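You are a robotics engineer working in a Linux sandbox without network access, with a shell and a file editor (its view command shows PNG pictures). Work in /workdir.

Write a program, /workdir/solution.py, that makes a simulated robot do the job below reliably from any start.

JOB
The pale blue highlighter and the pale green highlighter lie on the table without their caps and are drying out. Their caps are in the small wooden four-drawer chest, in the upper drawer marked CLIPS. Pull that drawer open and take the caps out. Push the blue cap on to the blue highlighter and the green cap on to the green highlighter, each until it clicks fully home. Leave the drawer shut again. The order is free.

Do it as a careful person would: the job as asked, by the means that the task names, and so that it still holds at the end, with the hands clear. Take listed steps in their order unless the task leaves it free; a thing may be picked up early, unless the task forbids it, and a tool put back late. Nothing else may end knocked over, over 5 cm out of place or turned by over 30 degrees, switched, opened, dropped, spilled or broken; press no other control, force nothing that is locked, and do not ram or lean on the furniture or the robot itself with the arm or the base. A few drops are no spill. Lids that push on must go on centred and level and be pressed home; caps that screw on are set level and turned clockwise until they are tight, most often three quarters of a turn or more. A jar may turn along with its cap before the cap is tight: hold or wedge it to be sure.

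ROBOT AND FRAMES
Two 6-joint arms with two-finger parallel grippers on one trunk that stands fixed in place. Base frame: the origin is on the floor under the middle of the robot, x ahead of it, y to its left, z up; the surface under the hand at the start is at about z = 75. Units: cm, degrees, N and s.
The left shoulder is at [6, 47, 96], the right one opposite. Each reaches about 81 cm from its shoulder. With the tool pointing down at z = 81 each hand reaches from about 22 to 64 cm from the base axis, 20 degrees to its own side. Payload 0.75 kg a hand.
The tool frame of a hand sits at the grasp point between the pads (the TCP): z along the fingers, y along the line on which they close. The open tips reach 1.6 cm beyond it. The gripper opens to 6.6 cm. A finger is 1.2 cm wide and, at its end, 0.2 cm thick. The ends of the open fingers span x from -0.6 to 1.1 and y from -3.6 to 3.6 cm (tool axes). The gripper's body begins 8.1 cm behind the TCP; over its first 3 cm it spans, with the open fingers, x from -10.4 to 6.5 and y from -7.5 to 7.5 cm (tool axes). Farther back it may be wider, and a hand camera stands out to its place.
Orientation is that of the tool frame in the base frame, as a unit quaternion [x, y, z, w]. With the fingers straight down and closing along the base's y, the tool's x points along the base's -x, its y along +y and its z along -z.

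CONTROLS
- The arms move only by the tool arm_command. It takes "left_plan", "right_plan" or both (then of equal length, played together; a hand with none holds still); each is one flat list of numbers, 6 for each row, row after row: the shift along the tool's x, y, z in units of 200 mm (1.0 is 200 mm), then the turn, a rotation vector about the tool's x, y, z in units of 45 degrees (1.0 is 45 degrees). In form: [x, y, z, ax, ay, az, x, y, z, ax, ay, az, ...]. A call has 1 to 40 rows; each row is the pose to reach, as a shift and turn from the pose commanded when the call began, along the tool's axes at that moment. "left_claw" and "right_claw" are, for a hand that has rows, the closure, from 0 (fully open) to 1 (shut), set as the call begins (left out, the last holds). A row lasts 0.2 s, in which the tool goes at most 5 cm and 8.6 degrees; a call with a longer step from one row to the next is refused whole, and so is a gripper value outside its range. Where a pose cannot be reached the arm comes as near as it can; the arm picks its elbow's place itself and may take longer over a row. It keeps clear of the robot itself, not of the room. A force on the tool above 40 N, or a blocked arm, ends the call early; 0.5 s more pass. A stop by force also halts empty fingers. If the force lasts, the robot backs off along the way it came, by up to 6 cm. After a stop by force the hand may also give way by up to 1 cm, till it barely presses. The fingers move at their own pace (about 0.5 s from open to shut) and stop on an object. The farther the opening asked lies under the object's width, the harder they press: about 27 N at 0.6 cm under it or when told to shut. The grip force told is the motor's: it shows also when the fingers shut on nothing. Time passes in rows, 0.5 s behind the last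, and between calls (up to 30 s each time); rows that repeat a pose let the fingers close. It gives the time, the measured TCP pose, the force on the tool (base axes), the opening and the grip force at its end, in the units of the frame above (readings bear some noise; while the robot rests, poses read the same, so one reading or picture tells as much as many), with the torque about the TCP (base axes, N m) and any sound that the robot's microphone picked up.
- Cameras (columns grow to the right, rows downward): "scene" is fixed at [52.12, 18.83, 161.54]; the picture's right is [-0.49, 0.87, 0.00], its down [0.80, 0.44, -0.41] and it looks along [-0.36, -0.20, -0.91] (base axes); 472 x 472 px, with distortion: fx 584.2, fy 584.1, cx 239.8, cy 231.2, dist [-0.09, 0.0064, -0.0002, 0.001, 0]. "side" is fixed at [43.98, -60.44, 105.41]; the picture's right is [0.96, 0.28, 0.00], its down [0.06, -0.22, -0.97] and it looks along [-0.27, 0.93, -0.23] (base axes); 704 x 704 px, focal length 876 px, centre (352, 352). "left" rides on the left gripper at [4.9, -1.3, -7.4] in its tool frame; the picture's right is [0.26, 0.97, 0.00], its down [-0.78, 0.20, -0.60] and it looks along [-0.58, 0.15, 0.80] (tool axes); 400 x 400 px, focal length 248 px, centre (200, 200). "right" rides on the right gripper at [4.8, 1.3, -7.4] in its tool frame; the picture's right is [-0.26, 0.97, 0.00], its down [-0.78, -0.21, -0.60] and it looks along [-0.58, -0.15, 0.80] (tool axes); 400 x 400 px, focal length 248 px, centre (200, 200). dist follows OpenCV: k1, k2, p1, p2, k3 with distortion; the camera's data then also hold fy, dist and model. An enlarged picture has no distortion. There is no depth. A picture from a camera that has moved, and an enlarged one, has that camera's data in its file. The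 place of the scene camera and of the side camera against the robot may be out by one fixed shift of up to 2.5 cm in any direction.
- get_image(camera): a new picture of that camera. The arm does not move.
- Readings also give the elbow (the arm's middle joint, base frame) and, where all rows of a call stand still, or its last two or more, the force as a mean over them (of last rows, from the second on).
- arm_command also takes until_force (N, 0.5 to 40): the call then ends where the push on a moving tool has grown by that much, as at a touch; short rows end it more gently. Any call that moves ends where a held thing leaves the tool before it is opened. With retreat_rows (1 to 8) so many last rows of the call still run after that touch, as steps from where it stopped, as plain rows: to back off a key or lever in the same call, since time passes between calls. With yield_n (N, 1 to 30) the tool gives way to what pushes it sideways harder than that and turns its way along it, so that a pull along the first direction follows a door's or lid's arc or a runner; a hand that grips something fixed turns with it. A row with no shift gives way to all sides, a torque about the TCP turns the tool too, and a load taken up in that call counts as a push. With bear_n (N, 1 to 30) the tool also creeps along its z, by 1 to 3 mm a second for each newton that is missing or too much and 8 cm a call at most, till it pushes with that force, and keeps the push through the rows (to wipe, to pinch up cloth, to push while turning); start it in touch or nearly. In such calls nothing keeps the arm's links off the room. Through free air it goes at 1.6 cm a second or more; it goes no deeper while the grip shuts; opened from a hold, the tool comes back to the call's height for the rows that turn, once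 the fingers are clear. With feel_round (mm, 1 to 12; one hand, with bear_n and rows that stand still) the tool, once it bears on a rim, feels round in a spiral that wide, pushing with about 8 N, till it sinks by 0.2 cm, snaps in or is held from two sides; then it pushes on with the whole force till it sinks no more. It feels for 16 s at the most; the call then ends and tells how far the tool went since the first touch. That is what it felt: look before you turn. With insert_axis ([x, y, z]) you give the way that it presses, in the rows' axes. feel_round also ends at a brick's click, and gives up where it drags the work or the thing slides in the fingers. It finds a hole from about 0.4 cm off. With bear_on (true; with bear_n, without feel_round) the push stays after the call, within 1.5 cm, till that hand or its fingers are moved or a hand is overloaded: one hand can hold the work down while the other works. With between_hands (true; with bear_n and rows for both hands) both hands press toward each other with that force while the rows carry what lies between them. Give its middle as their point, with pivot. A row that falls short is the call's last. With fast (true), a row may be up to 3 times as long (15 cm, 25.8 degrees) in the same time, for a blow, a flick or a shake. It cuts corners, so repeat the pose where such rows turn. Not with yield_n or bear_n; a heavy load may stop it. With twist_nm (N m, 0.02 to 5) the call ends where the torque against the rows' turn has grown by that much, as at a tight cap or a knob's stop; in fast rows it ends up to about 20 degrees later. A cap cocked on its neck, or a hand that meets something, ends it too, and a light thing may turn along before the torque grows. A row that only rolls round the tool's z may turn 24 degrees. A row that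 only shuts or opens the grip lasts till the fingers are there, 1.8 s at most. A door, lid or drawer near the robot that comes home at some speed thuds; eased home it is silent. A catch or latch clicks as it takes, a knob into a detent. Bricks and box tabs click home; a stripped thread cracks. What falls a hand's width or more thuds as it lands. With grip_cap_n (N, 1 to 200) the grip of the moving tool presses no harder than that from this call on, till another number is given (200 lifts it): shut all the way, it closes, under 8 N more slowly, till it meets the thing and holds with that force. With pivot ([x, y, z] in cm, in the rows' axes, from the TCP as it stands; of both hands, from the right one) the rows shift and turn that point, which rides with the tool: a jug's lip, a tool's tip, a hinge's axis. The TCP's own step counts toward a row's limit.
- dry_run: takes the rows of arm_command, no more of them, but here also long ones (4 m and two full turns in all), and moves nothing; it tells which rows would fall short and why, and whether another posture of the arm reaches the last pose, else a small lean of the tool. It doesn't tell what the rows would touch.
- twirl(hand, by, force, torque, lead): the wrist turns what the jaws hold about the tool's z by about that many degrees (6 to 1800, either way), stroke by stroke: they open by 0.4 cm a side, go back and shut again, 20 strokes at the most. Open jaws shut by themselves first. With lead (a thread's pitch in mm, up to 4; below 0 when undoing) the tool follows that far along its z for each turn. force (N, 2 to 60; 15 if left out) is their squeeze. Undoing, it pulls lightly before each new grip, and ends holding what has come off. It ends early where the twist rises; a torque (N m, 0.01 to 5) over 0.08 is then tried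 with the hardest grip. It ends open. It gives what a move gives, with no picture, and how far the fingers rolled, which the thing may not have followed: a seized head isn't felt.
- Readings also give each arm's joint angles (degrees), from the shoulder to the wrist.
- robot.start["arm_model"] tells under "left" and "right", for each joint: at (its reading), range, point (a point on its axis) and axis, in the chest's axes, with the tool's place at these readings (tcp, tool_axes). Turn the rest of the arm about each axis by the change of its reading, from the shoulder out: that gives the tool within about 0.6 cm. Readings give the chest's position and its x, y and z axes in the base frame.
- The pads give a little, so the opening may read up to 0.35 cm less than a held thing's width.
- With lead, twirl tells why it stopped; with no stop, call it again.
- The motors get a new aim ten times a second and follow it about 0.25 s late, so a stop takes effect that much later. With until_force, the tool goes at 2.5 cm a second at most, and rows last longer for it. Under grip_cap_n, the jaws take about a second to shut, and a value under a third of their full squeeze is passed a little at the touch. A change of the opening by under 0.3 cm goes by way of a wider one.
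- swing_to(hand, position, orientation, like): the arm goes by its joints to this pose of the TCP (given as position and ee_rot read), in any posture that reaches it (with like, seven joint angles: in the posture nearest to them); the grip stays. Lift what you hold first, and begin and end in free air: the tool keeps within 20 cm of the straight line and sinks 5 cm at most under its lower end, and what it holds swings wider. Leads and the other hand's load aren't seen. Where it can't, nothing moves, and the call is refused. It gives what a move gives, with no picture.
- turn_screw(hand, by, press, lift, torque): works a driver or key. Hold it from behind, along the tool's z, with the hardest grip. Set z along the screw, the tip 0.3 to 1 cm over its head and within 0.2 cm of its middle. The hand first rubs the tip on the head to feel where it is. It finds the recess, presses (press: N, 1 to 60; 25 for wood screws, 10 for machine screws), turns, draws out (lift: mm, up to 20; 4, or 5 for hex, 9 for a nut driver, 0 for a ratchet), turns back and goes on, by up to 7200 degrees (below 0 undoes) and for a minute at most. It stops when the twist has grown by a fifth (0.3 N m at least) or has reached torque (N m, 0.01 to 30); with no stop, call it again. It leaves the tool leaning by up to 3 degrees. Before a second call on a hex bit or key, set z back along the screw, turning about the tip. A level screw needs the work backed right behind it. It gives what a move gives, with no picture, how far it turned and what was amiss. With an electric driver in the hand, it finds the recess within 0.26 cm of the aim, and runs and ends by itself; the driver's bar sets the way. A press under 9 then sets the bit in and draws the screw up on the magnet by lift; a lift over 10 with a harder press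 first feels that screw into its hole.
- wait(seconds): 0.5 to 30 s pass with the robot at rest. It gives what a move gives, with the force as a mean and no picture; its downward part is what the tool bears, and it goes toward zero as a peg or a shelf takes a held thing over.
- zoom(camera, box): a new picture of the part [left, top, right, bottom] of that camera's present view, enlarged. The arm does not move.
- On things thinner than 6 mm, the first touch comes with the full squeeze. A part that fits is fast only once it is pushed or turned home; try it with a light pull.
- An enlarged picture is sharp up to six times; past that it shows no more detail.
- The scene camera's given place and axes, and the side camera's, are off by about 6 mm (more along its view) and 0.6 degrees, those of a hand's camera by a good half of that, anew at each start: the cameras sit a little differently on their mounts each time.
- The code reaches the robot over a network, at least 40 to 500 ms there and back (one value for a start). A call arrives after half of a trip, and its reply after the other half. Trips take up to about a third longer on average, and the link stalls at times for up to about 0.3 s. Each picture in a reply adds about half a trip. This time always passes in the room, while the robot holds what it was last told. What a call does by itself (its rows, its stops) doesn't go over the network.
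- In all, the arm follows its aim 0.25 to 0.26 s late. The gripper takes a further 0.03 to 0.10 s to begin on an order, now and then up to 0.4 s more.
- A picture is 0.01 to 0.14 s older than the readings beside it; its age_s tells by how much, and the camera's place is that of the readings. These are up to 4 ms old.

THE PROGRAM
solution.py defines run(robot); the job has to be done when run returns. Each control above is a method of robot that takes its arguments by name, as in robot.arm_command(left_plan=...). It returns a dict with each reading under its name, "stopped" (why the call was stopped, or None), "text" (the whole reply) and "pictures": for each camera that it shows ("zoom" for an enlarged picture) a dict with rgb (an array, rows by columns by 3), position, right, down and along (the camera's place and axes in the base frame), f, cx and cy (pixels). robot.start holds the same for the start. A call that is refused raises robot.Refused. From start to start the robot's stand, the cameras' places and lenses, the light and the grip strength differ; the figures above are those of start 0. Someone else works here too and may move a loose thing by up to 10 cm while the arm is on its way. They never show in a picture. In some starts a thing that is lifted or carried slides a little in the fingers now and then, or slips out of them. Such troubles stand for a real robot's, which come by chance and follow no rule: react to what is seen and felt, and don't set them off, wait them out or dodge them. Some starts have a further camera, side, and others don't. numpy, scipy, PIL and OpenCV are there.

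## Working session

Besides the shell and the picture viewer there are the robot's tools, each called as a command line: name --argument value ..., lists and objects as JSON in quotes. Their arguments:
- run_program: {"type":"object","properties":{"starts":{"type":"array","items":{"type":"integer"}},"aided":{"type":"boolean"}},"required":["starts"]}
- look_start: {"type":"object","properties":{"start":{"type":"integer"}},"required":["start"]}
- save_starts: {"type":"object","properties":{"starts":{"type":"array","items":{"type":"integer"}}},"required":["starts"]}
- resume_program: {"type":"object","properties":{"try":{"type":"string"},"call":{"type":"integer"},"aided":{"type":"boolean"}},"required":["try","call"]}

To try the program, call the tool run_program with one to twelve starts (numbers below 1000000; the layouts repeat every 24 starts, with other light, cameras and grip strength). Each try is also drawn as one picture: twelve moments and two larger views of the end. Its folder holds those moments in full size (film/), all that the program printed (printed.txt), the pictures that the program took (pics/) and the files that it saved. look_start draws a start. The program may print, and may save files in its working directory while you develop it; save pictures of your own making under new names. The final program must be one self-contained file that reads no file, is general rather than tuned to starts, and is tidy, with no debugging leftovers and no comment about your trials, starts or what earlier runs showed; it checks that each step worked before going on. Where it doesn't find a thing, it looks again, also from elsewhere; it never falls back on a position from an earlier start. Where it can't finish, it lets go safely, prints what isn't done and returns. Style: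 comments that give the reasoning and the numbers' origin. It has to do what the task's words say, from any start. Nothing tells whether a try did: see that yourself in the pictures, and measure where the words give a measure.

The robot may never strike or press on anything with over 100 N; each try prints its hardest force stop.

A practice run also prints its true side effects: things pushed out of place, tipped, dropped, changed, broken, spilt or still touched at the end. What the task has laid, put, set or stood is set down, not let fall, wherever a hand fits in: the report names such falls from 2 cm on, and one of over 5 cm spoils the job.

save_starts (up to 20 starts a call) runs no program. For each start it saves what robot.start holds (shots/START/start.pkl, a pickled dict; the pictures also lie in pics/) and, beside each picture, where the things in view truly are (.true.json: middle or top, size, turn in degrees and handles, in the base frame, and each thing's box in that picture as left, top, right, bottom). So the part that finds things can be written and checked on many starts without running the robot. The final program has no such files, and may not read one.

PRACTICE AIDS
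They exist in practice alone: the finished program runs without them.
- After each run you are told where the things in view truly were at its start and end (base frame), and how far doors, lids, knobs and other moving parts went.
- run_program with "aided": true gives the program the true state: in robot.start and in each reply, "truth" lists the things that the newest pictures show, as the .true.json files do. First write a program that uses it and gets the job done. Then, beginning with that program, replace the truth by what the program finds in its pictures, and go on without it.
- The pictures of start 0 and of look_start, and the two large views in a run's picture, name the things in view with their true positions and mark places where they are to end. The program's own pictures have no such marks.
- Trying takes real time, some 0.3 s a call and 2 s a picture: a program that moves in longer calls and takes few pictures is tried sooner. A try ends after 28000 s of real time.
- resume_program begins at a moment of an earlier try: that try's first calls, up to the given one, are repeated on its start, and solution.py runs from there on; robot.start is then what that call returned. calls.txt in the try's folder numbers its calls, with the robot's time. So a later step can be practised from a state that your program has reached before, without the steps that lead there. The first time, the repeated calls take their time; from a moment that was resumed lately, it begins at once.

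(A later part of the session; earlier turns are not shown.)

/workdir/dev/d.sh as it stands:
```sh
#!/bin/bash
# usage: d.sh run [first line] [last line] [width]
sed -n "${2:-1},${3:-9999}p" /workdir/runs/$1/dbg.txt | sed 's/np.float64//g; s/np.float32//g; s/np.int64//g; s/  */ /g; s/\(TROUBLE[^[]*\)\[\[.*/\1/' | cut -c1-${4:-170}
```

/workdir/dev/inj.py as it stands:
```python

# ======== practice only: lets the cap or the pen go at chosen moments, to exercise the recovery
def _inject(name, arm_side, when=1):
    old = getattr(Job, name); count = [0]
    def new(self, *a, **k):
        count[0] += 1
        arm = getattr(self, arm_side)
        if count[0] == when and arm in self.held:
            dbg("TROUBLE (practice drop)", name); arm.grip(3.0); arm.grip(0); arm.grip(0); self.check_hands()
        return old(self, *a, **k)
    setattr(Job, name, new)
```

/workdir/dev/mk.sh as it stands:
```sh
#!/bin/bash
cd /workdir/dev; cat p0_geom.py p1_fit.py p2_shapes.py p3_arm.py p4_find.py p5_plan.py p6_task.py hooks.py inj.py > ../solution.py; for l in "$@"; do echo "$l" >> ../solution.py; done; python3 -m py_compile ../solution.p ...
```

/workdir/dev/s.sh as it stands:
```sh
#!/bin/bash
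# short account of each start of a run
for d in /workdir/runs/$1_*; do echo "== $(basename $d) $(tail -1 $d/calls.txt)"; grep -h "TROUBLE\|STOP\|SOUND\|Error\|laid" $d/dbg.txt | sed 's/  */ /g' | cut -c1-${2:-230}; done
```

```bash
cd /workdir/dev; ./mk.sh
```

```text
1867 ../solution.py
```

run_program --starts '[112,113,114,115,116,117,118,119,120,121,122,123]' --aided true

```text
start 112: the program ran to its end; ended at 573 s after 307 calls; force stops 0; side effects: none; picture: runs/031_start112/film.png
truly, at the start (base frame, cm): clips drawer middle [39.7, 10.7, 85.0], slid to 0.03 (shut 0.0, open 11.0); highlighter middle [28.0, -9.3, 75.6], turned -90.0 degrees; highlighter middle [38.0, -9.3, 75.6], turned -90.0 degrees; dial middle [41.0, 22.2, 94.8], turned to 0.0 degrees (shut 0.0, open 355.0); trinket dish middle [41.0, 11.8, 91.2], turned -90.0 degrees; timer middle [41.0, 22.2, 91.7], turned -90.0 degrees; zebra bookmark middle [53.3, -12.1, 76.5], turned -90.0 degrees; wrapped craft mat middle [53.1, -23.9, 75.1], turned -91.0 degrees; tapes drawer middle [39.7, 22.9, 85.0], slid to 0.04 (shut 0.0, open 11.0); bird bookmark middle [55.2, -6.5, 76.5], turned -90.0 degrees; glitter pen middle [56.8, -19.2, 75.6], turned 180.0 degrees; wrapped notebook middle [57.4, -10.1, 75.8], turned -90.0 degrees; desk chest middle [41.0, 16.7, 82.5], turned -90.0 degrees; pencil middle [59.2, -18.2, 75.4], turned -180.0 degrees; bear sticky note pack middle [52.6, -33.0, 75.2], turned -90.0 degrees; glue tape roller middle [59.8, -23.2, 75.7], turned -90.0 degrees
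truly, at the end (base frame, cm): clips drawer middle [39.7, 10.5, 85.0], slid to 0.0 (shut 0.0, open 11.0); highlighter middle [21.0, -10.5, 75.6], turned -82.0 degrees; highlighter middle [37.9, -10.8, 75.6], turned -2.0 degrees; trinket dish middle [40.9, 11.6, 91.2], turned -90.0 degrees; timer middle [40.9, 22.0, 91.7], turned -90.0 degrees; dial middle [40.9, 22.0, 94.8], turned to 0.0 degrees (shut 0.0, open 355.0); desk chest middle [40.9, 16.6, 82.5], turned -90.0 degrees; badges drawer middle [39.7, 10.5, 77.8], slid to 0.01 (shut 0.0, open 11.0); tapes drawer middle [39.7, 22.7, 85.0], slid to 0.01 (shut 0.0, open 11.0); erasers drawer middle [39.7, 22.7, 77.8], slid to 0.0 (shut 0.0, open 11.0); highlighter cap middle [38.0, -5.5, 75.6], turned -1.0 degrees; zebra bookmark middle [53.3, -12.1, 76.5], turned -90.0 degrees; bird bookmark middle [55.2, -6.5, 76.5], turned -90.0 degrees; wrapped notebook middle [57.4, -10.1, 75.8], turned -90.0 degrees; glitter pen middle [56.8, -19.2, 75.6], turned 180.0 degrees; wrapped craft mat middle [53.1, -23.9, 75.1], turned -91.0 degrees
truly, parts that move: clips drawer slides from 0 (shut) to 110 (open) mm: 0.3 at the start, -0 to 109.4 on the way, 0 at the end; dial turns from 0 (shut) to 355 (open) degrees: 0 at the start, 0 to 0 on the way, 0 at the end; tapes drawer slides from 0 (shut) to 110 (open) mm: 0.4 at the start, 0.1 to 0.4 on the way, 0.1 at the end; badges drawer slides from 0 (shut) to 110 (open) mm: 0 at the start, 0 to 0.2 on the way, 0.1 at the end; erasers drawer slides from 0 (shut) to 110 (open) mm: 0 at the start, 0 to 0 on the way, 0 at the end
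Setback: it is no longer where it was seen.
Setback: there is no room for the fingers.
Setback: there is no room for the fingers.
Setback: there is no room for the fingers.
Setback: there is no room for the fingers.
Setback: there is no room for the fingers.
Setback: there is no room for the fingers.
Setback: there is no room for the fingers.
Setback: there is no room for the fingers.
Setback: there is no room for the fingers.
Not done: the blue highlighter is not capped.

start 113: the program ran to its end; ended at 452 s after 277 calls; force stops 0; side effects: none; picture: runs/031_start113/film.png
truly, at the start (base frame, cm): clips drawer middle [49.7, 10.7, 85.0], slid to 0.03 (shut 0.0, open 11.0); highlighter middle [38.0, -9.3, 75.6], turned -90.0 degrees; highlighter middle [48.0, -9.3, 75.6], turned -90.0 degrees; trinket dish middle [51.0, 11.8, 91.2], turned -90.0 degrees; stapler arm middle [60.5, 63.9, 79.1], turned to -0.0 degrees (shut 0.0, open 9.0); dial middle [51.0, 22.2, 94.8], turned to 0.0 degrees (shut 0.0, open 355.0); badge press plunger middle [68.0, 88.0, 91.3], slid to -0.0 (shut 0.0, open 4.6); badges drawer middle [49.8, 10.6, 77.8], slid to 0.0 (shut 0.0, open 11.0); timer middle [51.0, 22.2, 91.7], turned -90.0 degrees; rose badge blank middle [61.0, 77.5, 75.3], turned -90.0 degrees; desk chest middle [51.0, 16.7, 82.5], turned -90.0 degrees
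truly, at the end (base frame, cm): clips drawer middle [49.8, 10.7, 85.0], slid to 0.0 (shut 0.0, open 11.0); highlighter middle [38.2, -10.9, 75.6], turned -5.0 degrees; highlighter middle [47.8, -10.5, 75.6], turned -3.0 degrees; trinket dish middle [50.9, 11.8, 91.2], turned -90.0 degrees; timer middle [51.0, 22.3, 91.7], turned -90.0 degrees; dial middle [51.0, 22.3, 94.8], turned to 0.0 degrees (shut 0.0, open 355.0); desk chest middle [50.9, 16.8, 82.5], turned -90.0 degrees; tapes drawer middle [49.7, 22.9, 85.0], slid to 0.06 (shut 0.0, open 11.0); badges drawer middle [49.8, 10.7, 77.8], slid to 0.01 (shut 0.0, open 11.0); erasers drawer middle [49.8, 22.9, 77.8], slid to 0.01 (shut 0.0, open 11.0); zebra bookmark middle [63.3, -12.1, 76.5], turned -90.0 degrees; highlighter cap middle [38.6, -5.5, 75.6], turned -5.0 degrees; bird bookmark middle [65.2, -6.5, 76.5], turned -90.0 degrees; highlighter cap middle [48.1, -5.1, 75.6], turned -3.0 degrees; wrapped notebook middle [67.4, -10.1, 75.8], turned -90.0 degrees; glitter pen middle [66.8, -19.2, 75.6], turned 180.0 degrees
truly, parts that move: clips drawer slides from 0 (shut) to 110 (open) mm: 0.3 at the start, -0 to 110 on the way, 0 at the end; stapler arm turns from 0 (shut) to 9 (open) degrees: -0 at the start, -0 to -0 on the way, -0 at the end; dial turns from 0 (shut) to 355 (open) degrees: 0 at the start, 0 to 0 on the way, 0 at the end; badge press plunger slides from 0 (shut) to 46 (open) mm: -0 at the start, -0 to -0 on the way, -0 at the end; badges drawer slides from 0 (shut) to 110 (open) mm: 0 at the start, 0 to 0.1 on the way, 0.1 at the end; tapes drawer slides from 0 (shut) to 110 (open) mm: 0.4 at the start, 0.4 to 0.6 on the way, 0.6 at the end; erasers drawer slides from 0 (shut) to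 110 (open) mm: 0 at the start, 0 to 0.1 on the way, 0.1 at the end
Both caps are on and the drawer is shut.

start 114: the program ran to its end; ended at 426 s after 271 calls; force stops 0; side effects: none; picture: runs/031_start114/film.png
truly, at the start (base frame, cm): clips drawer middle [44.8, 5.6, 85.0], slid to 0.03 (shut 0.0, open 11.0); highlighter middle [33.0, -14.4, 75.6], turned -90.0 degrees; highlighter middle [43.0, -14.4, 75.6], turned -90.0 degrees; dial middle [46.0, 17.2, 94.8], turned to 0.0 degrees (shut 0.0, open 355.0); trinket dish middle [46.0, 6.7, 91.2], turned -90.0 degrees; timer middle [46.0, 17.2, 91.7], turned -90.0 degrees; tapes drawer middle [44.7, 17.8, 85.0], slid to 0.04 (shut 0.0, open 11.0); desk chest middle [46.0, 11.7, 82.5], turned -90.0 degrees; badges drawer middle [44.8, 5.6, 77.8], slid to 0.0 (shut 0.0, open 11.0); erasers drawer middle [44.8, 17.8, 77.8], slid to 0.0 (shut 0.0, open 11.0); zebra bookmark middle [58.3, -17.2, 76.5], turned -90.0 degrees; wrapped craft mat middle [58.1, -28.9, 75.1], turned -91.0 degrees; bird bookmark middle [60.2, -11.6, 76.5], turned -90.0 degrees; glitter pen middle [61.8, -24.2, 75.6], turned 180.0 degrees; wrapped notebook middle [62.4, -15.1, 75.8], turned -90.0 degrees; bear sticky note pack middle [57.6, -38.0, 75.2], turned -90.0 degrees
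truly, at the end (base frame, cm): clips drawer middle [44.8, 5.6, 85.0], slid to 0.0 (shut 0.0, open 11.0); highlighter middle [33.2, -15.6, 75.6], turned -1.0 degrees; highlighter middle [43.8, -15.6, 75.6], turned -1.0 degrees; trinket dish middle [46.0, 6.7, 91.2], turned -90.0 degrees; timer middle [46.0, 17.2, 91.7], turned -90.0 degrees; dial middle [46.0, 17.2, 94.8], turned to 0.0 degrees (shut 0.0, open 355.0); desk chest middle [46.0, 11.7, 82.5], turned -90.0 degrees; tapes drawer middle [44.8, 17.8, 85.0], slid to 0.02 (shut 0.0, open 11.0); badges drawer middle [44.8, 5.6, 77.8], slid to 0.03 (shut 0.0, open 11.0); erasers drawer middle [44.8, 17.8, 77.8], slid to 0.0 (shut 0.0, open 11.0); highlighter cap middle [33.2, -10.3, 75.6], turned 0.0 degrees; highlighter cap middle [43.8, -10.3, 75.6], turned -1.0 degrees; zebra bookmark middle [58.3, -17.2, 76.5], turned -90.0 degrees; bird bookmark middle [60.2, -11.6, 76.5], turned -90.0 degrees; wrapped notebook middle [62.4, -15.1, 75.8], turned -90.0 degrees; glitter pen middle [61.8, -24.2, 75.6], turned 180.0 degrees
truly, parts that move: clips drawer slides from 0 (shut) to 110 (open) mm: 0.3 at the start, -0 to 110 on the way, 0 at the end; dial turns from 0 (shut) to 355 (open) degrees: 0 at the start, 0 to 0 on the way, 0 at the end; tapes drawer slides from 0 (shut) to 110 (open) mm: 0.4 at the start, 0.2 to 0.4 on the way, 0.2 at the end; badges drawer slides from 0 (shut) to 110 (open) mm: 0 at the start, 0 to 0.3 on the way, 0.3 at the end; erasers drawer slides from 0 (shut) to 110 (open) mm: 0 at the start, 0 to 0 on the way, 0 at the end
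Both caps are on and the drawer is shut.

start 115: the program ran to its end; ended at 424 s after 298 calls; force stops 0; side effects: none; picture: runs/031_start115/film.png
truly, at the start (base frame, cm): clips drawer middle [44.7, 10.7, 85.0], slid to 0.03 (shut 0.0, open 11.0); highlighter middle [33.0, -9.3, 75.6], turned -90.0 degrees; highlighter middle [43.0, -9.3, 75.6], turned -90.0 degrees; dial middle [46.0, 22.2, 94.8], turned to 0.0 degrees (shut 0.0, open 355.0); trinket dish middle [46.0, 11.8, 91.2], turned -90.0 degrees; timer middle [46.0, 22.2, 91.7], turned -90.0 degrees; tapes drawer middle [44.7, 22.9, 85.0], slid to 0.04 (shut 0.0, open 11.0); desk chest middle [46.0, 16.7, 82.5], turned -90.0 degrees; zebra bookmark middle [58.3, -12.1, 76.5], turned -90.0 degrees; badges drawer middle [44.8, 10.6, 77.8], slid to 0.0 (shut 0.0, open 11.0); erasers drawer middle [44.8, 22.8, 77.8], slid to 0.0 (shut 0.0, open 11.0); bird bookmark middle [60.2, -6.5, 76.5], turned -90.0 degrees; wrapped craft mat middle [58.1, -23.9, 75.1], turned -91.0 degrees; glitter pen middle [61.8, -19.2, 75.6], turned 180.0 degrees; wrapped notebook middle [62.4, -10.1, 75.8], turned -90.0 degrees; pencil middle [64.2, -18.2, 75.4], turned -180.0 degrees
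truly, at the end (base frame, cm): clips drawer middle [44.8, 10.7, 85.0], slid to 0.0 (shut 0.0, open 11.0); highlighter middle [33.1, -10.9, 75.6], turned 0.0 degrees; highlighter middle [46.4, -17.7, 75.6], turned -2.0 degrees; trinket dish middle [46.0, 11.8, 91.2], turned -90.0 degrees; timer middle [46.0, 22.3, 91.7], turned -90.0 degrees; dial middle [46.0, 22.3, 94.8], turned to 0.0 degrees (shut 0.0, open 355.0); desk chest middle [46.0, 16.8, 82.5], turned -90.0 degrees; tapes drawer middle [44.8, 22.9, 85.0], slid to 0.04 (shut 0.0, open 11.0); badges drawer middle [44.8, 10.7, 77.8], slid to 0.01 (shut 0.0, open 11.0); erasers drawer middle [44.8, 22.9, 77.8], slid to 0.0 (shut 0.0, open 11.0); highlighter cap middle [46.5, -12.3, 75.6], turned -1.0 degrees; highlighter cap middle [33.1, -5.5, 75.6], turned 1.0 degrees; zebra bookmark middle [58.3, -12.1, 76.5], turned -90.0 degrees; bird bookmark middle [60.2, -6.5, 76.5], turned -90.0 degrees; wrapped notebook middle [62.4, -10.1, 75.8], turned -90.0 degrees; glitter pen middle [61.8, -19.2, 75.6], turned 180.0 degrees
truly, parts that move: clips drawer slides from 0 (shut) to 110 (open) mm: 0.3 at the start, -0 to 110 on the way, 0 at the end; dial turns from 0 (shut) to 355 (open) degrees: 0 at the start, 0 to 0 on the way, 0 at the end; tapes drawer slides from 0 (shut) to 110 (open) mm: 0.4 at the start, 0.4 to 0.4 on the way, 0.4 at the end; badges drawer slides from 0 (shut) to 110 (open) mm: 0 at the start, 0 to 0.1 on the way, 0.1 at the end; erasers drawer slides from 0 (shut) to 110 (open) mm: 0 at the start, 0 to 0 on the way, 0 at the end
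Setback: it is no longer where it was seen.
Both caps are on and the drawer is shut.

start 116: the program ran to its end; ended at 406 s after 265 calls; force stops 0; side effects: none; picture: runs/031_start116/film.png
truly, at the start (base frame, cm): clips drawer middle [44.7, 15.7, 85.0], slid to 0.03 (shut 0.0, open 11.0); highlighter middle [33.0, -4.3, 75.6], turned -90.0 degrees; highlighter middle [43.0, -4.3, 75.6], turned -90.0 degrees; dial middle [46.0, 27.2, 94.8], turned to 0.0 degrees (shut 0.0, open 355.0); timer middle [46.0, 27.2, 91.7], turned -90.0 degrees; trinket dish middle [46.0, 16.8, 91.2], turned -90.0 degrees; tapes drawer middle [44.7, 27.9, 85.0], slid to 0.04 (shut 0.0, open 11.0); desk chest middle [46.0, 21.7, 82.5], turned -90.0 degrees; badges drawer middle [44.8, 15.6, 77.8], slid to 0.0 (shut 0.0, open 11.0); erasers drawer middle [44.8, 27.8, 77.8], slid to 0.0 (shut 0.0, open 11.0); zebra bookmark middle [58.3, -7.1, 76.5], turned -90.0 degrees; bird bookmark middle [60.2, -1.5, 76.5], turned -90.0 degrees; wrapped craft mat middle [58.1, -18.9, 75.1], turned -91.0 degrees; wrapped notebook middle [62.4, -5.1, 75.8], turned -90.0 degrees; glitter pen middle [61.8, -14.2, 75.6], turned 180.0 degrees; pencil middle [64.2, -13.2, 75.4], turned -180.0 degrees
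truly, at the end (base frame, cm): clips drawer middle [44.8, 15.6, 85.0], slid to 0.0 (shut 0.0, open 11.0); highlighter middle [32.9, -5.9, 75.6], turned -4.0 degrees; highlighter middle [43.1, -5.6, 75.6], turned -3.0 degrees; trinket dish middle [46.0, 16.7, 91.2], turned -90.0 degrees; timer middle [46.0, 27.2, 91.7], turned -90.0 degrees; dial middle [46.0, 27.2, 94.8], turned to 0.0 degrees (shut 0.0, open 355.0); desk chest middle [46.0, 21.7, 82.5], turned -90.0 degrees; tapes drawer middle [44.8, 27.8, 85.0], slid to 0.03 (shut 0.0, open 11.0); badges drawer middle [44.8, 15.6, 77.8], slid to 0.03 (shut 0.0, open 11.0); erasers drawer middle [44.8, 27.8, 77.8], slid to 0.0 (shut 0.0, open 11.0); highlighter cap middle [33.2, -0.5, 75.6], turned -3.0 degrees; zebra bookmark middle [58.3, -7.1, 76.5], turned -90.0 degrees; highlighter cap middle [43.3, -0.2, 75.6], turned -2.0 degrees; bird bookmark middle [60.2, -1.5, 76.5], turned -90.0 degrees; wrapped notebook middle [62.4, -5.1, 75.8], turned -90.0 degrees; glitter pen middle [61.8, -14.2, 75.6], turned 180.0 degrees
truly, parts that move: clips drawer slides from 0 (shut) to 110 (open) mm: 0.3 at the start, -0 to 110 on the way, 0 at the end; dial turns from 0 (shut) to 355 (open) degrees: 0 at the start, 0 to 0 on the way, 0 at the end; tapes drawer slides from 0 (shut) to 110 (open) mm: 0.4 at the start, 0.3 to 0.4 on the way, 0.3 at the end; badges drawer slides from 0 (shut) to 110 (open) mm: 0 at the start, 0 to 0.3 on the way, 0.3 at the end; erasers drawer slides from 0 (shut) to 110 (open) mm: 0 at the start, 0 to 0 on the way, 0 at the end
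Both caps are on and the drawer is shut.

start 117: the program ran to its end; ended at 499 s after 315 calls; force stops 0; side effects: none; picture: runs/031_start117/film.png
truly, at the start (base frame, cm): clips drawer middle [39.8, 10.6, 85.0], slid to 0.03 (shut 0.0, open 11.0); highlighter middle [28.0, -9.4, 75.6], turned -90.0 degrees; highlighter middle [38.0, -9.4, 75.6], turned -90.0 degrees; trinket dish middle [41.0, 11.7, 91.2], turned -90.0 degrees; dial middle [41.0, 22.2, 94.8], turned to 0.0 degrees (shut 0.0, open 355.0); timer middle [41.0, 22.2, 91.7], turned -90.0 degrees; tapes drawer middle [39.8, 22.8, 85.0], slid to 0.04 (shut 0.0, open 11.0); desk chest middle [41.0, 16.7, 82.5], turned -90.0 degrees; badges drawer middle [39.8, 10.6, 77.8], slid to 0.0 (shut 0.0, open 11.0); erasers drawer middle [39.8, 22.8, 77.8], slid to 0.0 (shut 0.0, open 11.0); zebra bookmark middle [53.3, -12.2, 76.5], turned -90.0 degrees; bird bookmark middle [55.2, -6.6, 76.5], turned -90.0 degrees; wrapped notebook middle [57.4, -10.1, 75.8], turned -90.0 degrees; wrapped craft mat middle [53.1, -23.9, 75.1], turned -91.0 degrees; glitter pen middle [56.8, -19.2, 75.6], turned 180.0 degrees
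truly, at the end (base frame, cm): clips drawer middle [39.6, 10.7, 85.0], slid to 0.0 (shut 0.0, open 11.0); highlighter middle [28.2, -10.3, 75.6], turned -1.0 degrees; highlighter middle [38.2, -10.8, 75.6], turned -2.0 degrees; trinket dish middle [40.8, 11.8, 91.2], turned -90.0 degrees; timer middle [40.9, 22.3, 91.7], turned -91.0 degrees; dial middle [40.9, 22.3, 94.8], turned to 0.0 degrees (shut 0.0, open 355.0); desk chest middle [40.8, 16.8, 82.5], turned -90.0 degrees; tapes drawer middle [39.7, 22.9, 85.0], slid to 0.03 (shut 0.0, open 11.0); badges drawer middle [39.6, 10.7, 77.8], slid to 0.02 (shut 0.0, open 11.0); erasers drawer middle [39.7, 22.9, 77.8], slid to 0.0 (shut 0.0, open 11.0); highlighter cap middle [28.3, -5.0, 75.6], turned -1.0 degrees; highlighter cap middle [38.3, -5.4, 75.6], turned -1.0 degrees; zebra bookmark middle [53.3, -12.2, 76.5], turned -90.0 degrees; bird bookmark middle [55.2, -6.6, 76.5], turned -90.0 degrees; wrapped notebook middle [57.4, -10.1, 75.8], turned -90.0 degrees; glitter pen middle [56.8, -19.2, 75.6], turned 180.0 degrees
truly, parts that move: clips drawer slides from 0 (shut) to 110 (open) mm: 0.3 at the start, -0 to 109.6 on the way, 0 at the end; dial turns from 0 (shut) to 355 (open) degrees: 0 at the start, 0 to 0 on the way, 0 at the end; tapes drawer slides from 0 (shut) to 110 (open) mm: 0.4 at the start, 0.3 to 0.4 on the way, 0.3 at the end; badges drawer slides from 0 (shut) to 110 (open) mm: 0 at the start, 0 to 0.2 on the way, 0.2 at the end; erasers drawer slides from 0 (shut) to 110 (open) mm: 0 at the start, 0 to 0 on the way, 0 at the end
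Both caps are on and the drawer is shut.

start 118: the program ran to its end; ended at 457 s after 301 calls; force stops 0; side effects: none; picture: runs/031_start118/film.png
truly, at the start (base frame, cm): clips drawer middle [49.7, 10.7, 85.0], slid to 0.03 (shut 0.0, open 11.0); highlighter middle [38.0, -9.3, 75.6], turned -90.0 degrees; highlighter middle [48.0, -9.3, 75.6], turned -90.0 degrees; dial middle [51.0, 22.2, 94.8], turned to 0.0 degrees (shut 0.0, open 355.0); timer middle [51.0, 22.2, 91.7], turned -90.0 degrees; trinket dish middle [51.0, 11.8, 91.2], turned -90.0 degrees; tapes drawer middle [49.7, 22.9, 85.0], slid to 0.04 (shut 0.0, open 11.0); desk chest middle [51.0, 16.7, 82.5], turned -90.0 degrees; zebra bookmark middle [63.3, -12.1, 76.5], turned -90.0 degrees; wrapped craft mat middle [63.1, -23.9, 75.1], turned -91.0 degrees; badges drawer middle [49.8, 10.6, 77.8], slid to 0.0 (shut 0.0, open 11.0); erasers drawer middle [49.8, 22.8, 77.8], slid to 0.0 (shut 0.0, open 11.0); bird bookmark middle [65.2, -6.5, 76.5], turned -90.0 degrees; glitter pen middle [66.8, -19.2, 75.6], turned 180.0 degrees; bear sticky note pack middle [62.6, -33.0, 75.2], turned -90.0 degrees; wrapped notebook middle [67.4, -10.1, 75.8], turned -90.0 degrees
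truly, at the end (base frame, cm): clips drawer middle [49.8, 10.5, 85.0], slid to 0.0 (shut 0.0, open 11.0); highlighter middle [38.0, -10.9, 75.6], turned -2.0 degrees; highlighter middle [48.1, -10.3, 75.6], turned -2.0 degrees; trinket dish middle [50.9, 11.6, 91.2], turned -89.0 degrees; timer middle [50.9, 22.1, 91.7], turned -90.0 degrees; dial middle [50.9, 22.1, 94.8], turned to 0.0 degrees (shut 0.0, open 355.0); desk chest middle [50.9, 16.6, 82.5], turned -89.0 degrees; badges drawer middle [49.8, 10.5, 77.8], slid to 0.0 (shut 0.0, open 11.0); tapes drawer middle [49.6, 22.7, 85.0], slid to 0.05 (shut 0.0, open 11.0); erasers drawer middle [49.7, 22.7, 77.8], slid to 0.01 (shut 0.0, open 11.0); highlighter cap middle [38.2, -5.6, 75.6], turned -2.0 degrees; highlighter cap middle [48.2, -5.0, 75.6], turned 0.0 degrees; zebra bookmark middle [63.3, -12.1, 76.5], turned -90.0 degrees; bird bookmark middle [65.2, -6.5, 76.5], turned -90.0 degrees; wrapped notebook middle [67.4, -10.1, 75.8], turned -90.0 degrees; wrapped craft mat middle [63.1, -23.9, 75.1], turned -91.0 degrees
truly, parts that move: clips drawer slides from 0 (shut) to 110 (open) mm: 0.3 at the start, -0 to 109.5 on the way, 0 at the end; dial turns from 0 (shut) to 355 (open) degrees: 0 at the start, 0 to 0 on the way, 0 at the end; tapes drawer slides from 0 (shut) to 110 (open) mm: 0.4 at the start, 0.4 to 0.5 on the way, 0.5 at the end; badges drawer slides from 0 (shut) to 110 (open) mm: 0 at the start, 0 to 0.1 on the way, 0 at the end; erasers drawer slides from 0 (shut) to 110 (open) mm: 0 at the start, 0 to 0.1 on the way, 0.1 at the end
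Both caps are on and the drawer is shut.

start 119: the program ran to its end; ended at 531 s after 298 calls; force stops 0; side effects: none; picture: runs/031_start119/film.png
truly, at the start (base frame, cm): clips drawer middle [44.8, 5.6, 85.0], slid to 0.03 (shut 0.0, open 11.0); highlighter middle [33.0, -14.4, 75.6], turned -90.0 degrees; highlighter middle [43.0, -14.4, 75.6], turned -90.0 degrees; dial middle [46.0, 17.2, 94.8], turned to 0.0 degrees (shut 0.0, open 355.0); trinket dish middle [46.0, 6.7, 91.2], turned -90.0 degrees; timer middle [46.0, 17.2, 91.7], turned -90.0 degrees; tapes drawer middle [44.7, 17.8, 85.0], slid to 0.04 (shut 0.0, open 11.0); desk chest middle [46.0, 11.7, 82.5], turned -90.0 degrees; badges drawer middle [44.8, 5.6, 77.8], slid to 0.0 (shut 0.0, open 11.0); erasers drawer middle [44.8, 17.8, 77.8], slid to 0.0 (shut 0.0, open 11.0); zebra bookmark middle [58.3, -17.2, 76.5], turned -90.0 degrees; bird bookmark middle [60.2, -11.6, 76.5], turned -90.0 degrees; wrapped craft mat middle [58.1, -28.9, 75.1], turned -91.0 degrees; wrapped notebook middle [62.4, -15.1, 75.8], turned -90.0 degrees; glitter pen middle [61.8, -24.2, 75.6], turned 180.0 degrees
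truly, at the end (base frame, cm): clips drawer middle [44.6, 5.6, 85.0], slid to 0.0 (shut 0.0, open 11.0); highlighter middle [33.2, -15.8, 75.6], turned -2.0 degrees; highlighter middle [37.2, -14.5, 75.6], turned -2.0 degrees; trinket dish middle [45.8, 6.8, 91.2], turned -90.0 degrees; timer middle [45.9, 17.2, 91.7], turned -90.0 degrees; dial middle [45.9, 17.2, 94.8], turned to 0.0 degrees (shut 0.0, open 355.0); desk chest middle [45.8, 11.7, 82.5], turned -90.0 degrees; tapes drawer middle [44.7, 17.8, 85.0], slid to 0.03 (shut 0.0, open 11.0); badges drawer middle [44.6, 5.6, 77.8], slid to 0.03 (shut 0.0, open 11.0); erasers drawer middle [44.7, 17.8, 77.8], slid to 0.0 (shut 0.0, open 11.0); highlighter cap middle [37.4, -9.2, 75.6], turned -1.0 degrees; highlighter cap middle [33.3, -10.5, 75.6], turned -1.0 degrees; zebra bookmark middle [58.3, -17.2, 76.5], turned -90.0 degrees; bird bookmark middle [60.2, -11.6, 76.5], turned -90.0 degrees; wrapped notebook middle [62.4, -15.1, 75.8], turned -90.0 degrees; wrapped craft mat middle [58.1, -28.9, 75.1], turned -91.0 degrees
truly, parts that move: clips drawer slides from 0 (shut) to 110 (open) mm: 0.3 at the start, -0 to 109 on the way, 0 at the end; dial turns from 0 (shut) to 355 (open) degrees: 0 at the start, 0 to 0 on the way, 0 at the end; tapes drawer slides from 0 (shut) to 110 (open) mm: 0.4 at the start, 0.3 to 0.4 on the way, 0.3 at the end; badges drawer slides from 0 (shut) to 110 (open) mm: 0 at the start, 0 to 0.3 on the way, 0.3 at the end; erasers drawer slides from 0 (shut) to 110 (open) mm: 0 at the start, 0 to 0 on the way, 0 at the end
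Setback: it is no longer where it was seen.
Both caps are on and the drawer is shut.

start 120: the program ran to its end; ended at 502 s after 287 calls; force stops 0; side effects: none; picture: runs/031_start120/film.png
truly, at the start (base frame, cm): clips drawer middle [44.7, 15.7, 85.0], slid to 0.03 (shut 0.0, open 11.0); highlighter middle [33.0, -4.3, 75.6], turned -90.0 degrees; highlighter middle [43.0, -4.3, 75.6], turned -90.0 degrees; dial middle [46.0, 27.2, 94.8], turned to 0.0 degrees (shut 0.0, open 355.0); timer middle [46.0, 27.2, 91.7], turned -90.0 degrees; trinket dish middle [46.0, 16.8, 91.2], turned -90.0 degrees; tapes drawer middle [44.7, 27.9, 85.0], slid to 0.04 (shut 0.0, open 11.0); desk chest middle [46.0, 21.7, 82.5], turned -90.0 degrees; erasers drawer middle [44.8, 27.8, 77.8], slid to 0.0 (shut 0.0, open 11.0); badges drawer middle [44.8, 15.6, 77.8], slid to 0.0 (shut 0.0, open 11.0); zebra bookmark middle [58.3, -7.1, 76.5], turned -90.0 degrees; bird bookmark middle [60.2, -1.5, 76.5], turned -90.0 degrees; wrapped craft mat middle [58.1, -18.9, 75.1], turned -91.0 degrees; wrapped notebook middle [62.4, -5.1, 75.8], turned -90.0 degrees; glitter pen middle [61.8, -14.2, 75.6], turned 180.0 degrees; pencil middle [64.2, -13.2, 75.4], turned -180.0 degrees
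truly, at the end (base frame, cm): clips drawer middle [44.7, 15.7, 85.0], slid to 0.0 (shut 0.0, open 11.0); highlighter middle [33.1, -5.8, 75.6], turned -2.0 degrees; highlighter middle [43.2, -5.4, 75.6], turned -2.0 degrees; trinket dish middle [45.9, 16.8, 91.2], turned -90.0 degrees; timer middle [45.9, 27.2, 91.7], turned -90.0 degrees; dial middle [45.8, 27.2, 94.8], turned to 0.0 degrees (shut 0.0, open 355.0); desk chest middle [45.9, 21.8, 82.5], turned -90.0 degrees; tapes drawer middle [44.6, 27.9, 85.0], slid to 0.04 (shut 0.0, open 11.0); badges drawer middle [44.7, 15.7, 77.8], slid to 0.01 (shut 0.0, open 11.0); erasers drawer middle [44.7, 27.9, 77.8], slid to 0.0 (shut 0.0, open 11.0); highlighter cap middle [33.2, -0.5, 75.6], turned -1.0 degrees; highlighter cap middle [43.3, -0.1, 75.6], turned -1.0 degrees; zebra bookmark middle [58.3, -7.1, 76.5], turned -90.0 degrees; bird bookmark middle [60.2, -1.5, 76.5], turned -90.0 degrees; wrapped notebook middle [62.4, -5.1, 75.8], turned -90.0 degrees; glitter pen middle [61.8, -14.2, 75.6], turned 180.0 degrees
truly, parts that move: clips drawer slides from 0 (shut) to 110 (open) mm: 0.3 at the start, -0 to 110 on the way, 0 at the end; dial turns from 0 (shut) to 355 (open) degrees: 0 at the start, 0 to 0 on the way, 0 at the end; tapes drawer slides from 0 (shut) to 110 (open) mm: 0.4 at the start, 0.3 to 0.4 on the way, 0.4 at the end; erasers drawer slides from 0 (shut) to 110 (open) mm: 0 at the start, 0 to 0 on the way, 0 at the end; badges drawer slides from 0 (shut) to 110 (open) mm: 0 at the start, 0 to 0.1 on the way, 0.1 at the end
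Setback: something is in the fingers' way.
Both caps are on and the drawer is shut.

start 121: the program ran to its end; ended at 476 s after 269 calls; force stops 0; side effects: none; picture: runs/031_start121/film.png
truly, at the start (base frame, cm): clips drawer middle [39.8, 10.6, 85.0], slid to 0.03 (shut 0.0, open 11.0); highlighter middle [28.0, -9.4, 75.6], turned -90.0 degrees; highlighter middle [38.0, -9.4, 75.6], turned -90.0 degrees; dial middle [41.0, 22.2, 94.8], turned to 0.0 degrees (shut 0.0, open 355.0); timer middle [41.0, 22.2, 91.7], turned -90.0 degrees; tapes drawer middle [39.8, 22.8, 85.0], slid to 0.04 (shut 0.0, open 11.0); trinket dish middle [41.0, 11.7, 91.2], turned -90.0 degrees; desk chest middle [41.0, 16.7, 82.5], turned -90.0 degrees; erasers drawer middle [39.8, 22.8, 77.8], slid to 0.0 (shut 0.0, open 11.0); badges drawer middle [39.8, 10.6, 77.8], slid to 0.0 (shut 0.0, open 11.0); tape dispenser middle [61.0, 16.5, 78.6], turned -4.0 degrees; rubber stamp middle [50.0, 49.0, 78.9], turned -90.0 degrees; letter scale tare button middle [57.9, 47.5, 76.9], slid to -0.0 (shut 0.0, open 0.2); ink pad middle [70.0, 26.6, 75.8], turned -90.0 degrees; zebra bookmark middle [53.3, -12.2, 76.5], turned -90.0 degrees; ink pad middle [70.0, 38.2, 75.8], turned -90.0 degrees
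truly, at the end (base frame, cm): clips drawer middle [39.7, 10.8, 85.0], slid to 0.0 (shut 0.0, open 11.0); highlighter middle [28.2, -11.1, 75.6], turned 179.0 degrees; highlighter middle [38.0, -10.8, 75.6], turned -1.0 degrees; trinket dish middle [40.9, 11.9, 91.2], turned -90.0 degrees; timer middle [40.9, 22.3, 91.7], turned -90.0 degrees; dial middle [40.9, 22.3, 94.8], turned to 0.0 degrees (shut 0.0, open 355.0); desk chest middle [40.9, 16.9, 82.5], turned -90.0 degrees; tapes drawer middle [39.7, 23.0, 85.0], slid to 0.04 (shut 0.0, open 11.0); badges drawer middle [39.7, 10.8, 77.8], slid to 0.03 (shut 0.0, open 11.0); erasers drawer middle [39.8, 23.0, 77.8], slid to 0.0 (shut 0.0, open 11.0); zebra bookmark middle [53.3, -12.2, 76.5], turned -90.0 degrees; highlighter cap middle [28.3, -5.8, 75.6], turned 179.0 degrees; highlighter cap middle [38.1, -5.4, 75.6], turned -1.0 degrees; bird bookmark middle [55.2, -6.6, 76.5], turned -90.0 degrees; wrapped notebook middle [57.4, -10.1, 75.8], turned -90.0 degrees; glitter pen middle [56.8, -19.2, 75.6], turned 180.0 degrees
truly, parts that move: clips drawer slides from 0 (shut) to 110 (open) mm: 0.3 at the start, -0 to 110 on the way, 0 at the end; dial turns from 0 (shut) to 355 (open) degrees: 0 at the start, 0 to 0 on the way, 0 at the end; tapes drawer slides from 0 (shut) to 110 (open) mm: 0.4 at the start, 0.3 to 0.4 on the way, 0.4 at the end; erasers drawer slides from 0 (shut) to 110 (open) mm: 0 at the start, 0 to 0 on the way, 0 at the end; badges drawer slides from 0 (shut) to 110 (open) mm: 0 at the start, 0 to 0.3 on the way, 0.3 at the end; letter scale tare button slides from 0 (shut) to 2 (open) mm: -0 at the start, -0 to -0 on the way, -0 at the end
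Both caps are on and the drawer is shut.

start 122: the program ran to its end; ended at 713 s after 442 calls; force stops 0; side effects: none; picture: runs/031_start122/film.png
truly, at the start (base frame, cm): clips drawer middle [49.7, 10.7, 85.0], slid to 0.03 (shut 0.0, open 11.0); highlighter middle [38.0, -9.3, 75.6], turned -90.0 degrees; highlighter middle [48.0, -9.3, 75.6], turned -90.0 degrees; dial middle [51.0, 22.2, 94.8], turned to 0.0 degrees (shut 0.0, open 355.0); timer middle [51.0, 22.2, 91.7], turned -90.0 degrees; trinket dish middle [51.0, 11.8, 91.2], turned -90.0 degrees; tapes drawer middle [49.7, 22.9, 85.0], slid to 0.04 (shut 0.0, open 11.0); desk chest middle [51.0, 16.7, 82.5], turned -90.0 degrees; erasers drawer middle [49.8, 22.8, 77.8], slid to 0.0 (shut 0.0, open 11.0); badges drawer middle [49.8, 10.6, 77.8], slid to 0.0 (shut 0.0, open 11.0); tape dispenser middle [71.0, 16.5, 78.6], turned -4.0 degrees
truly, at the end (base frame, cm): clips drawer middle [50.1, 10.3, 85.0], slid to 0.0 (shut 0.0, open 11.0); highlighter middle [38.1, -10.4, 75.6], turned 5.0 degrees; highlighter middle [47.5, -9.2, 75.6], turned -82.0 degrees; highlighter cap middle [51.5, 6.3, 85.0], turned -88.0 degrees; trinket dish middle [51.3, 11.5, 91.2], turned -88.0 degrees; highlighter cap middle [37.6, -5.1, 75.6], turned 6.0 degrees; dial middle [51.0, 22.0, 94.8], turned to 0.0 degrees (shut 0.0, open 355.0); timer middle [51.0, 22.0, 91.7], turned -89.0 degrees; badges drawer middle [50.1, 10.3, 77.8], slid to 0.02 (shut 0.0, open 11.0); tapes drawer middle [49.8, 22.5, 85.0], slid to 0.03 (shut 0.0, open 11.0); desk chest middle [51.1, 16.5, 82.5], turned -88.0 degrees; erasers drawer middle [49.8, 22.5, 77.8], slid to 0.0 (shut 0.0, open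 11.0); zebra bookmark middle [63.3, -12.1, 76.5], turned -90.0 degrees; bird bookmark middle [65.2, -6.5, 76.5], turned -90.0 degrees; wrapped notebook middle [67.4, -10.1, 75.8], turned -90.0 degrees; wrapped craft mat middle [63.1, -23.9, 75.1], turned -91.0 degrees
truly, parts that move: clips drawer slides from 0 (shut) to 110 (open) mm: 0.3 at the start, -0 to 110 on the way, 0 at the end; dial turns from 0 (shut) to 355 (open) degrees: 0 at the start, 0 to 0 on the way, 0 at the end; tapes drawer slides from 0 (shut) to 110 (open) mm: 0.4 at the start, 0.3 to 0.4 on the way, 0.3 at the end; erasers drawer slides from 0 (shut) to 110 (open) mm: 0 at the start, 0 to 0 on the way, 0 at the end; badges drawer slides from 0 (shut) to 110 (open) mm: 0 at the start, 0 to 0.2 on the way, 0.2 at the end
Setback: the green cap was not found.
Setback: the green cap was not found.
Setback: the green cap was not found.
Setback: there is no free way for the left arm.
Setback: the robot refused a call (it found no way there; nothing moved).
Setback: the robot refused a call (it found no way there; nothing moved).
Setback: the robot refused a call (it found no way there; nothing moved).
Setback: the robot refused a call (it found no way there; nothing moved).
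Setback: the robot refused a call (it found no way there; nothing moved).
Setback: the robot refused a call (it found no way there; nothing moved).
Not done: the green highlighter is not capped.

start 123: the program ran to its end; ended at 483 s after 287 calls; force stops 0; side effects: none; picture: runs/031_start123/film.png
truly, at the start (base frame, cm): clips drawer middle [44.8, 5.6, 85.0], slid to 0.03 (shut 0.0, open 11.0); highlighter middle [33.0, -14.4, 75.6], turned -90.0 degrees; highlighter middle [43.0, -14.4, 75.6], turned -90.0 degrees; dial middle [46.0, 17.2, 94.8], turned to 0.0 degrees (shut 0.0, open 355.0); timer middle [46.0, 17.2, 91.7], turned -90.0 degrees; tapes drawer middle [44.7, 17.8, 85.0], slid to 0.04 (shut 0.0, open 11.0); trinket dish middle [46.0, 6.7, 91.2], turned -90.0 degrees; desk chest middle [46.0, 11.7, 82.5], turned -90.0 degrees; erasers drawer middle [44.8, 17.8, 77.8], slid to 0.0 (shut 0.0, open 11.0); badges drawer middle [44.8, 5.6, 77.8], slid to 0.0 (shut 0.0, open 11.0); zebra bookmark middle [58.3, -17.2, 76.5], turned -90.0 degrees; wrapped craft mat middle [58.1, -28.9, 75.1], turned -91.0 degrees; bird bookmark middle [60.2, -11.6, 76.5], turned -90.0 degrees; glitter pen middle [61.8, -24.2, 75.6], turned 180.0 degrees; wrapped notebook middle [62.4, -15.1, 75.8], turned -90.0 degrees; pencil middle [64.2, -23.2, 75.4], turned -180.0 degrees
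truly, at the end (base frame, cm): clips drawer middle [44.8, 5.6, 85.0], slid to 0.0 (shut 0.0, open 11.0); highlighter middle [32.9, -15.4, 75.6], turned 0.0 degrees; highlighter middle [43.6, -15.1, 75.6], turned -2.0 degrees; trinket dish middle [46.0, 6.7, 91.2], turned -90.0 degrees; timer middle [45.9, 17.2, 91.7], turned -90.0 degrees; dial middle [45.9, 17.2, 94.8], turned to 0.0 degrees (shut 0.0, open 355.0); desk chest middle [46.0, 11.7, 82.5], turned -90.0 degrees; tapes drawer middle [44.7, 17.8, 85.0], slid to 0.03 (shut 0.0, open 11.0); badges drawer middle [44.8, 5.6, 77.8], slid to 0.0 (shut 0.0, open 11.0); erasers drawer middle [44.8, 17.8, 77.8], slid to 0.0 (shut 0.0, open 11.0); highlighter cap middle [32.9, -10.1, 75.6], turned 2.0 degrees; highlighter cap middle [43.5, -9.8, 75.6], turned 5.0 degrees; zebra bookmark middle [58.3, -17.2, 76.5], turned -90.0 degrees; bird bookmark middle [60.2, -11.6, 76.5], turned -90.0 degrees; wrapped notebook middle [62.4, -15.1, 75.8], turned -90.0 degrees; wrapped craft mat middle [58.1, -28.9, 75.1], turned -91.0 degrees
truly, parts that move: clips drawer slides from 0 (shut) to 110 (open) mm: 0.3 at the start, -0 to 107.9 on the way, 0 at the end; dial turns from 0 (shut) to 355 (open) degrees: 0 at the start, 0 to 0 on the way, 0 at the end; tapes drawer slides from 0 (shut) to 110 (open) mm: 0.4 at the start, 0.3 to 0.4 on the way, 0.3 at the end; erasers drawer slides from 0 (shut) to 110 (open) mm: 0 at the start, 0 to 0.1 on the way, 0 at the end; badges drawer slides from 0 (shut) to 110 (open) mm: 0 at the start, 0 to 0 on the way, 0 at the end
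Both caps are on and the drawer is shut.
```

```bash
cd /workdir/dev; ./s.sh 031 150 | grep -v "laid\|snap" | awk '!s[substr($0,index($0,"]"),50)]++ || /==/'; ./d.sh 031_start112 14 36 200
```

```text
== 031_start112 307 572.9 s get_image
[54 t=85] TROUBLE it is no longer where it was seen [[21.0, -10.5, 75.6, -82.0, 90], [38.0, -9.3, 75.6, -90.0, 90], [29.9, 11.0, 85.0, -92.0, 0]]
[88 t=151] TROUBLE there is no room for the fingers [[21.0, -10.5, 75.6, -82.0, 90], [38.0, -9.3, 75.6, -90.0, 90]]
== 031_start113 277 452.0 s get_image
== 031_start114 271 426.0 s get_image
== 031_start115 298 423.9 s get_image
[175 t=240] TROUBLE it is no longer where it was seen [[33.1, -10.9, 75.6, 0.0, 90], [46.3, -16.4, 75.6, -77.0, 90], [35.1, 6.5, 85.0, -90.0, 0], [33.
== 031_start116 265 406.1 s get_image
== 031_start117 315 498.8 s get_image
== 031_start118 301 457.2 s get_image
== 031_start119 298 530.9 s get_image
[123 t=215] TROUBLE slid? [0.91 0.93 0.69 0.59]
[168 t=305] TROUBLE it is no longer where it was seen [[33.2, -15.8, 75.6, -2.0, 90], [37.2, -13.0, 75.6, -168.0, 90], [33.3, -10.5, 75.6, -1.0, 90], 
== 031_start120 287 502.2 s get_image
[177 t=308] TROUBLE something is in the fingers' way [[33.1, -5.8, 75.6, -2.0, 90], [42.6, -4.6, 78.5, 9.0, 90], [35.1, 11.3, 85.0, -106.0, 0], [33.2,
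== 031_start121 269 475.9 s get_image
== 031_start122 436 710.0 s get_image
[240 t=388] TROUBLE the green cap was not found [[38.1, -10.4, 75.6, 5.0, 90], [47.9, -9.3, 75.6, -86.0, 90]]
[436 t=710] TROUBLE there is no free way for the left arm [[38.1, -10.4, 75.6, 5.0, 90], [47.5, -9.2, 75.6, -82.0, 90], [51.5, 6.3, 85.0, -88.0, 0], [
[437 t=710] TROUBLE the robot refused a call (it found no way there; nothing moved) [[38.1, -10.4, 75.6, 5.0, 90], [47.5, -9.2, 75.6, -82.0, 90], [51.
== 031_start123 287 482.6 s get_image
[43 t=58] travel right 3.0 [(10.9)]
[46 t=67] table right 4 False [ 37.26 -10.24 75.91] [ 0.02 1. -0. ] 1.0 45 -0.19
[46 t=67] table right 4 False [ 27.29 -10.06 75.74] [ 0.04 1. -0. ] 1.0 45 0.09
[46 t=67] grip right (((0.0), (20.0), (10.0)), (0.47)) 3.4
[46 t=67] travel right 3.0 [(5.4)]
[49 t=76] realign [(array([ 0.45, 0.25, -0.14]), (1.0), (76), (-0.01)), (array([ 0.45, 0.25, -0.14]), (1.0), (76), (-0.01)), (array([ 0.45, 0.25, -0.14]), (1.0), (75), (-0.01)), (array([ 0.38, 0.42, -
[50 t=76] track [27.79 -9.74 75.6 ] 1.0 132 0.09
[50 t=76] miss [ 0.82 2.43 -8.85 -1.13 0.8 0.83]
[53 t=82] track [ 26.36 -10.42 76.03] 0.08 146 -0.04
[54 t=85] TROUBLE it is no longer where it was seen 
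[56 t=87] travel right 3.0 [(7.8)]
[59 t=90] table right 4 False [ 37.37 -10.22 75.97] [ 0.02 1. -0. ] 1.0 48 -0.19
[59 t=90] travel right 3.0 [(4.6)]
[62 t=98] table right 4 False [ 20.36 -11.41 75.61] [ 0.13 0.99 -0.01] 0.97 39 0.06
[62 t=98] table right 1 True [32.09 2.07 76.82] [-0. 0. 1.] 0.75 12 -0.04
[62 t=98] travel right 3.0 [(4.7)]
[63 t=107] travel left 3.0 [(3.9)]
[66 t=110] chest [35.11 15.73 76.51 1.28 -3.02 -5.64] 10.89 0.81
[69 t=116] chest [34.91 15.71 76.31 1.33 -3.1 -5.8 ] 10.87 1.0
[72 t=119] chest [34.71 15.67 76.18 1.43 -2.89 -6.05] 10.87 0.99
[75 t=122] chest [34.6 15.68 76.06 1.43 -2.72 -6.16] 10.87 0.99
[78 t=133] slid [10.96 -0.77 -0.01 0.44 0.18 0.96] 1.42
[82 t=138] chest [34.95 16.35 75.89 2.11 -2.83 -4.17] 0.02 0.98
```

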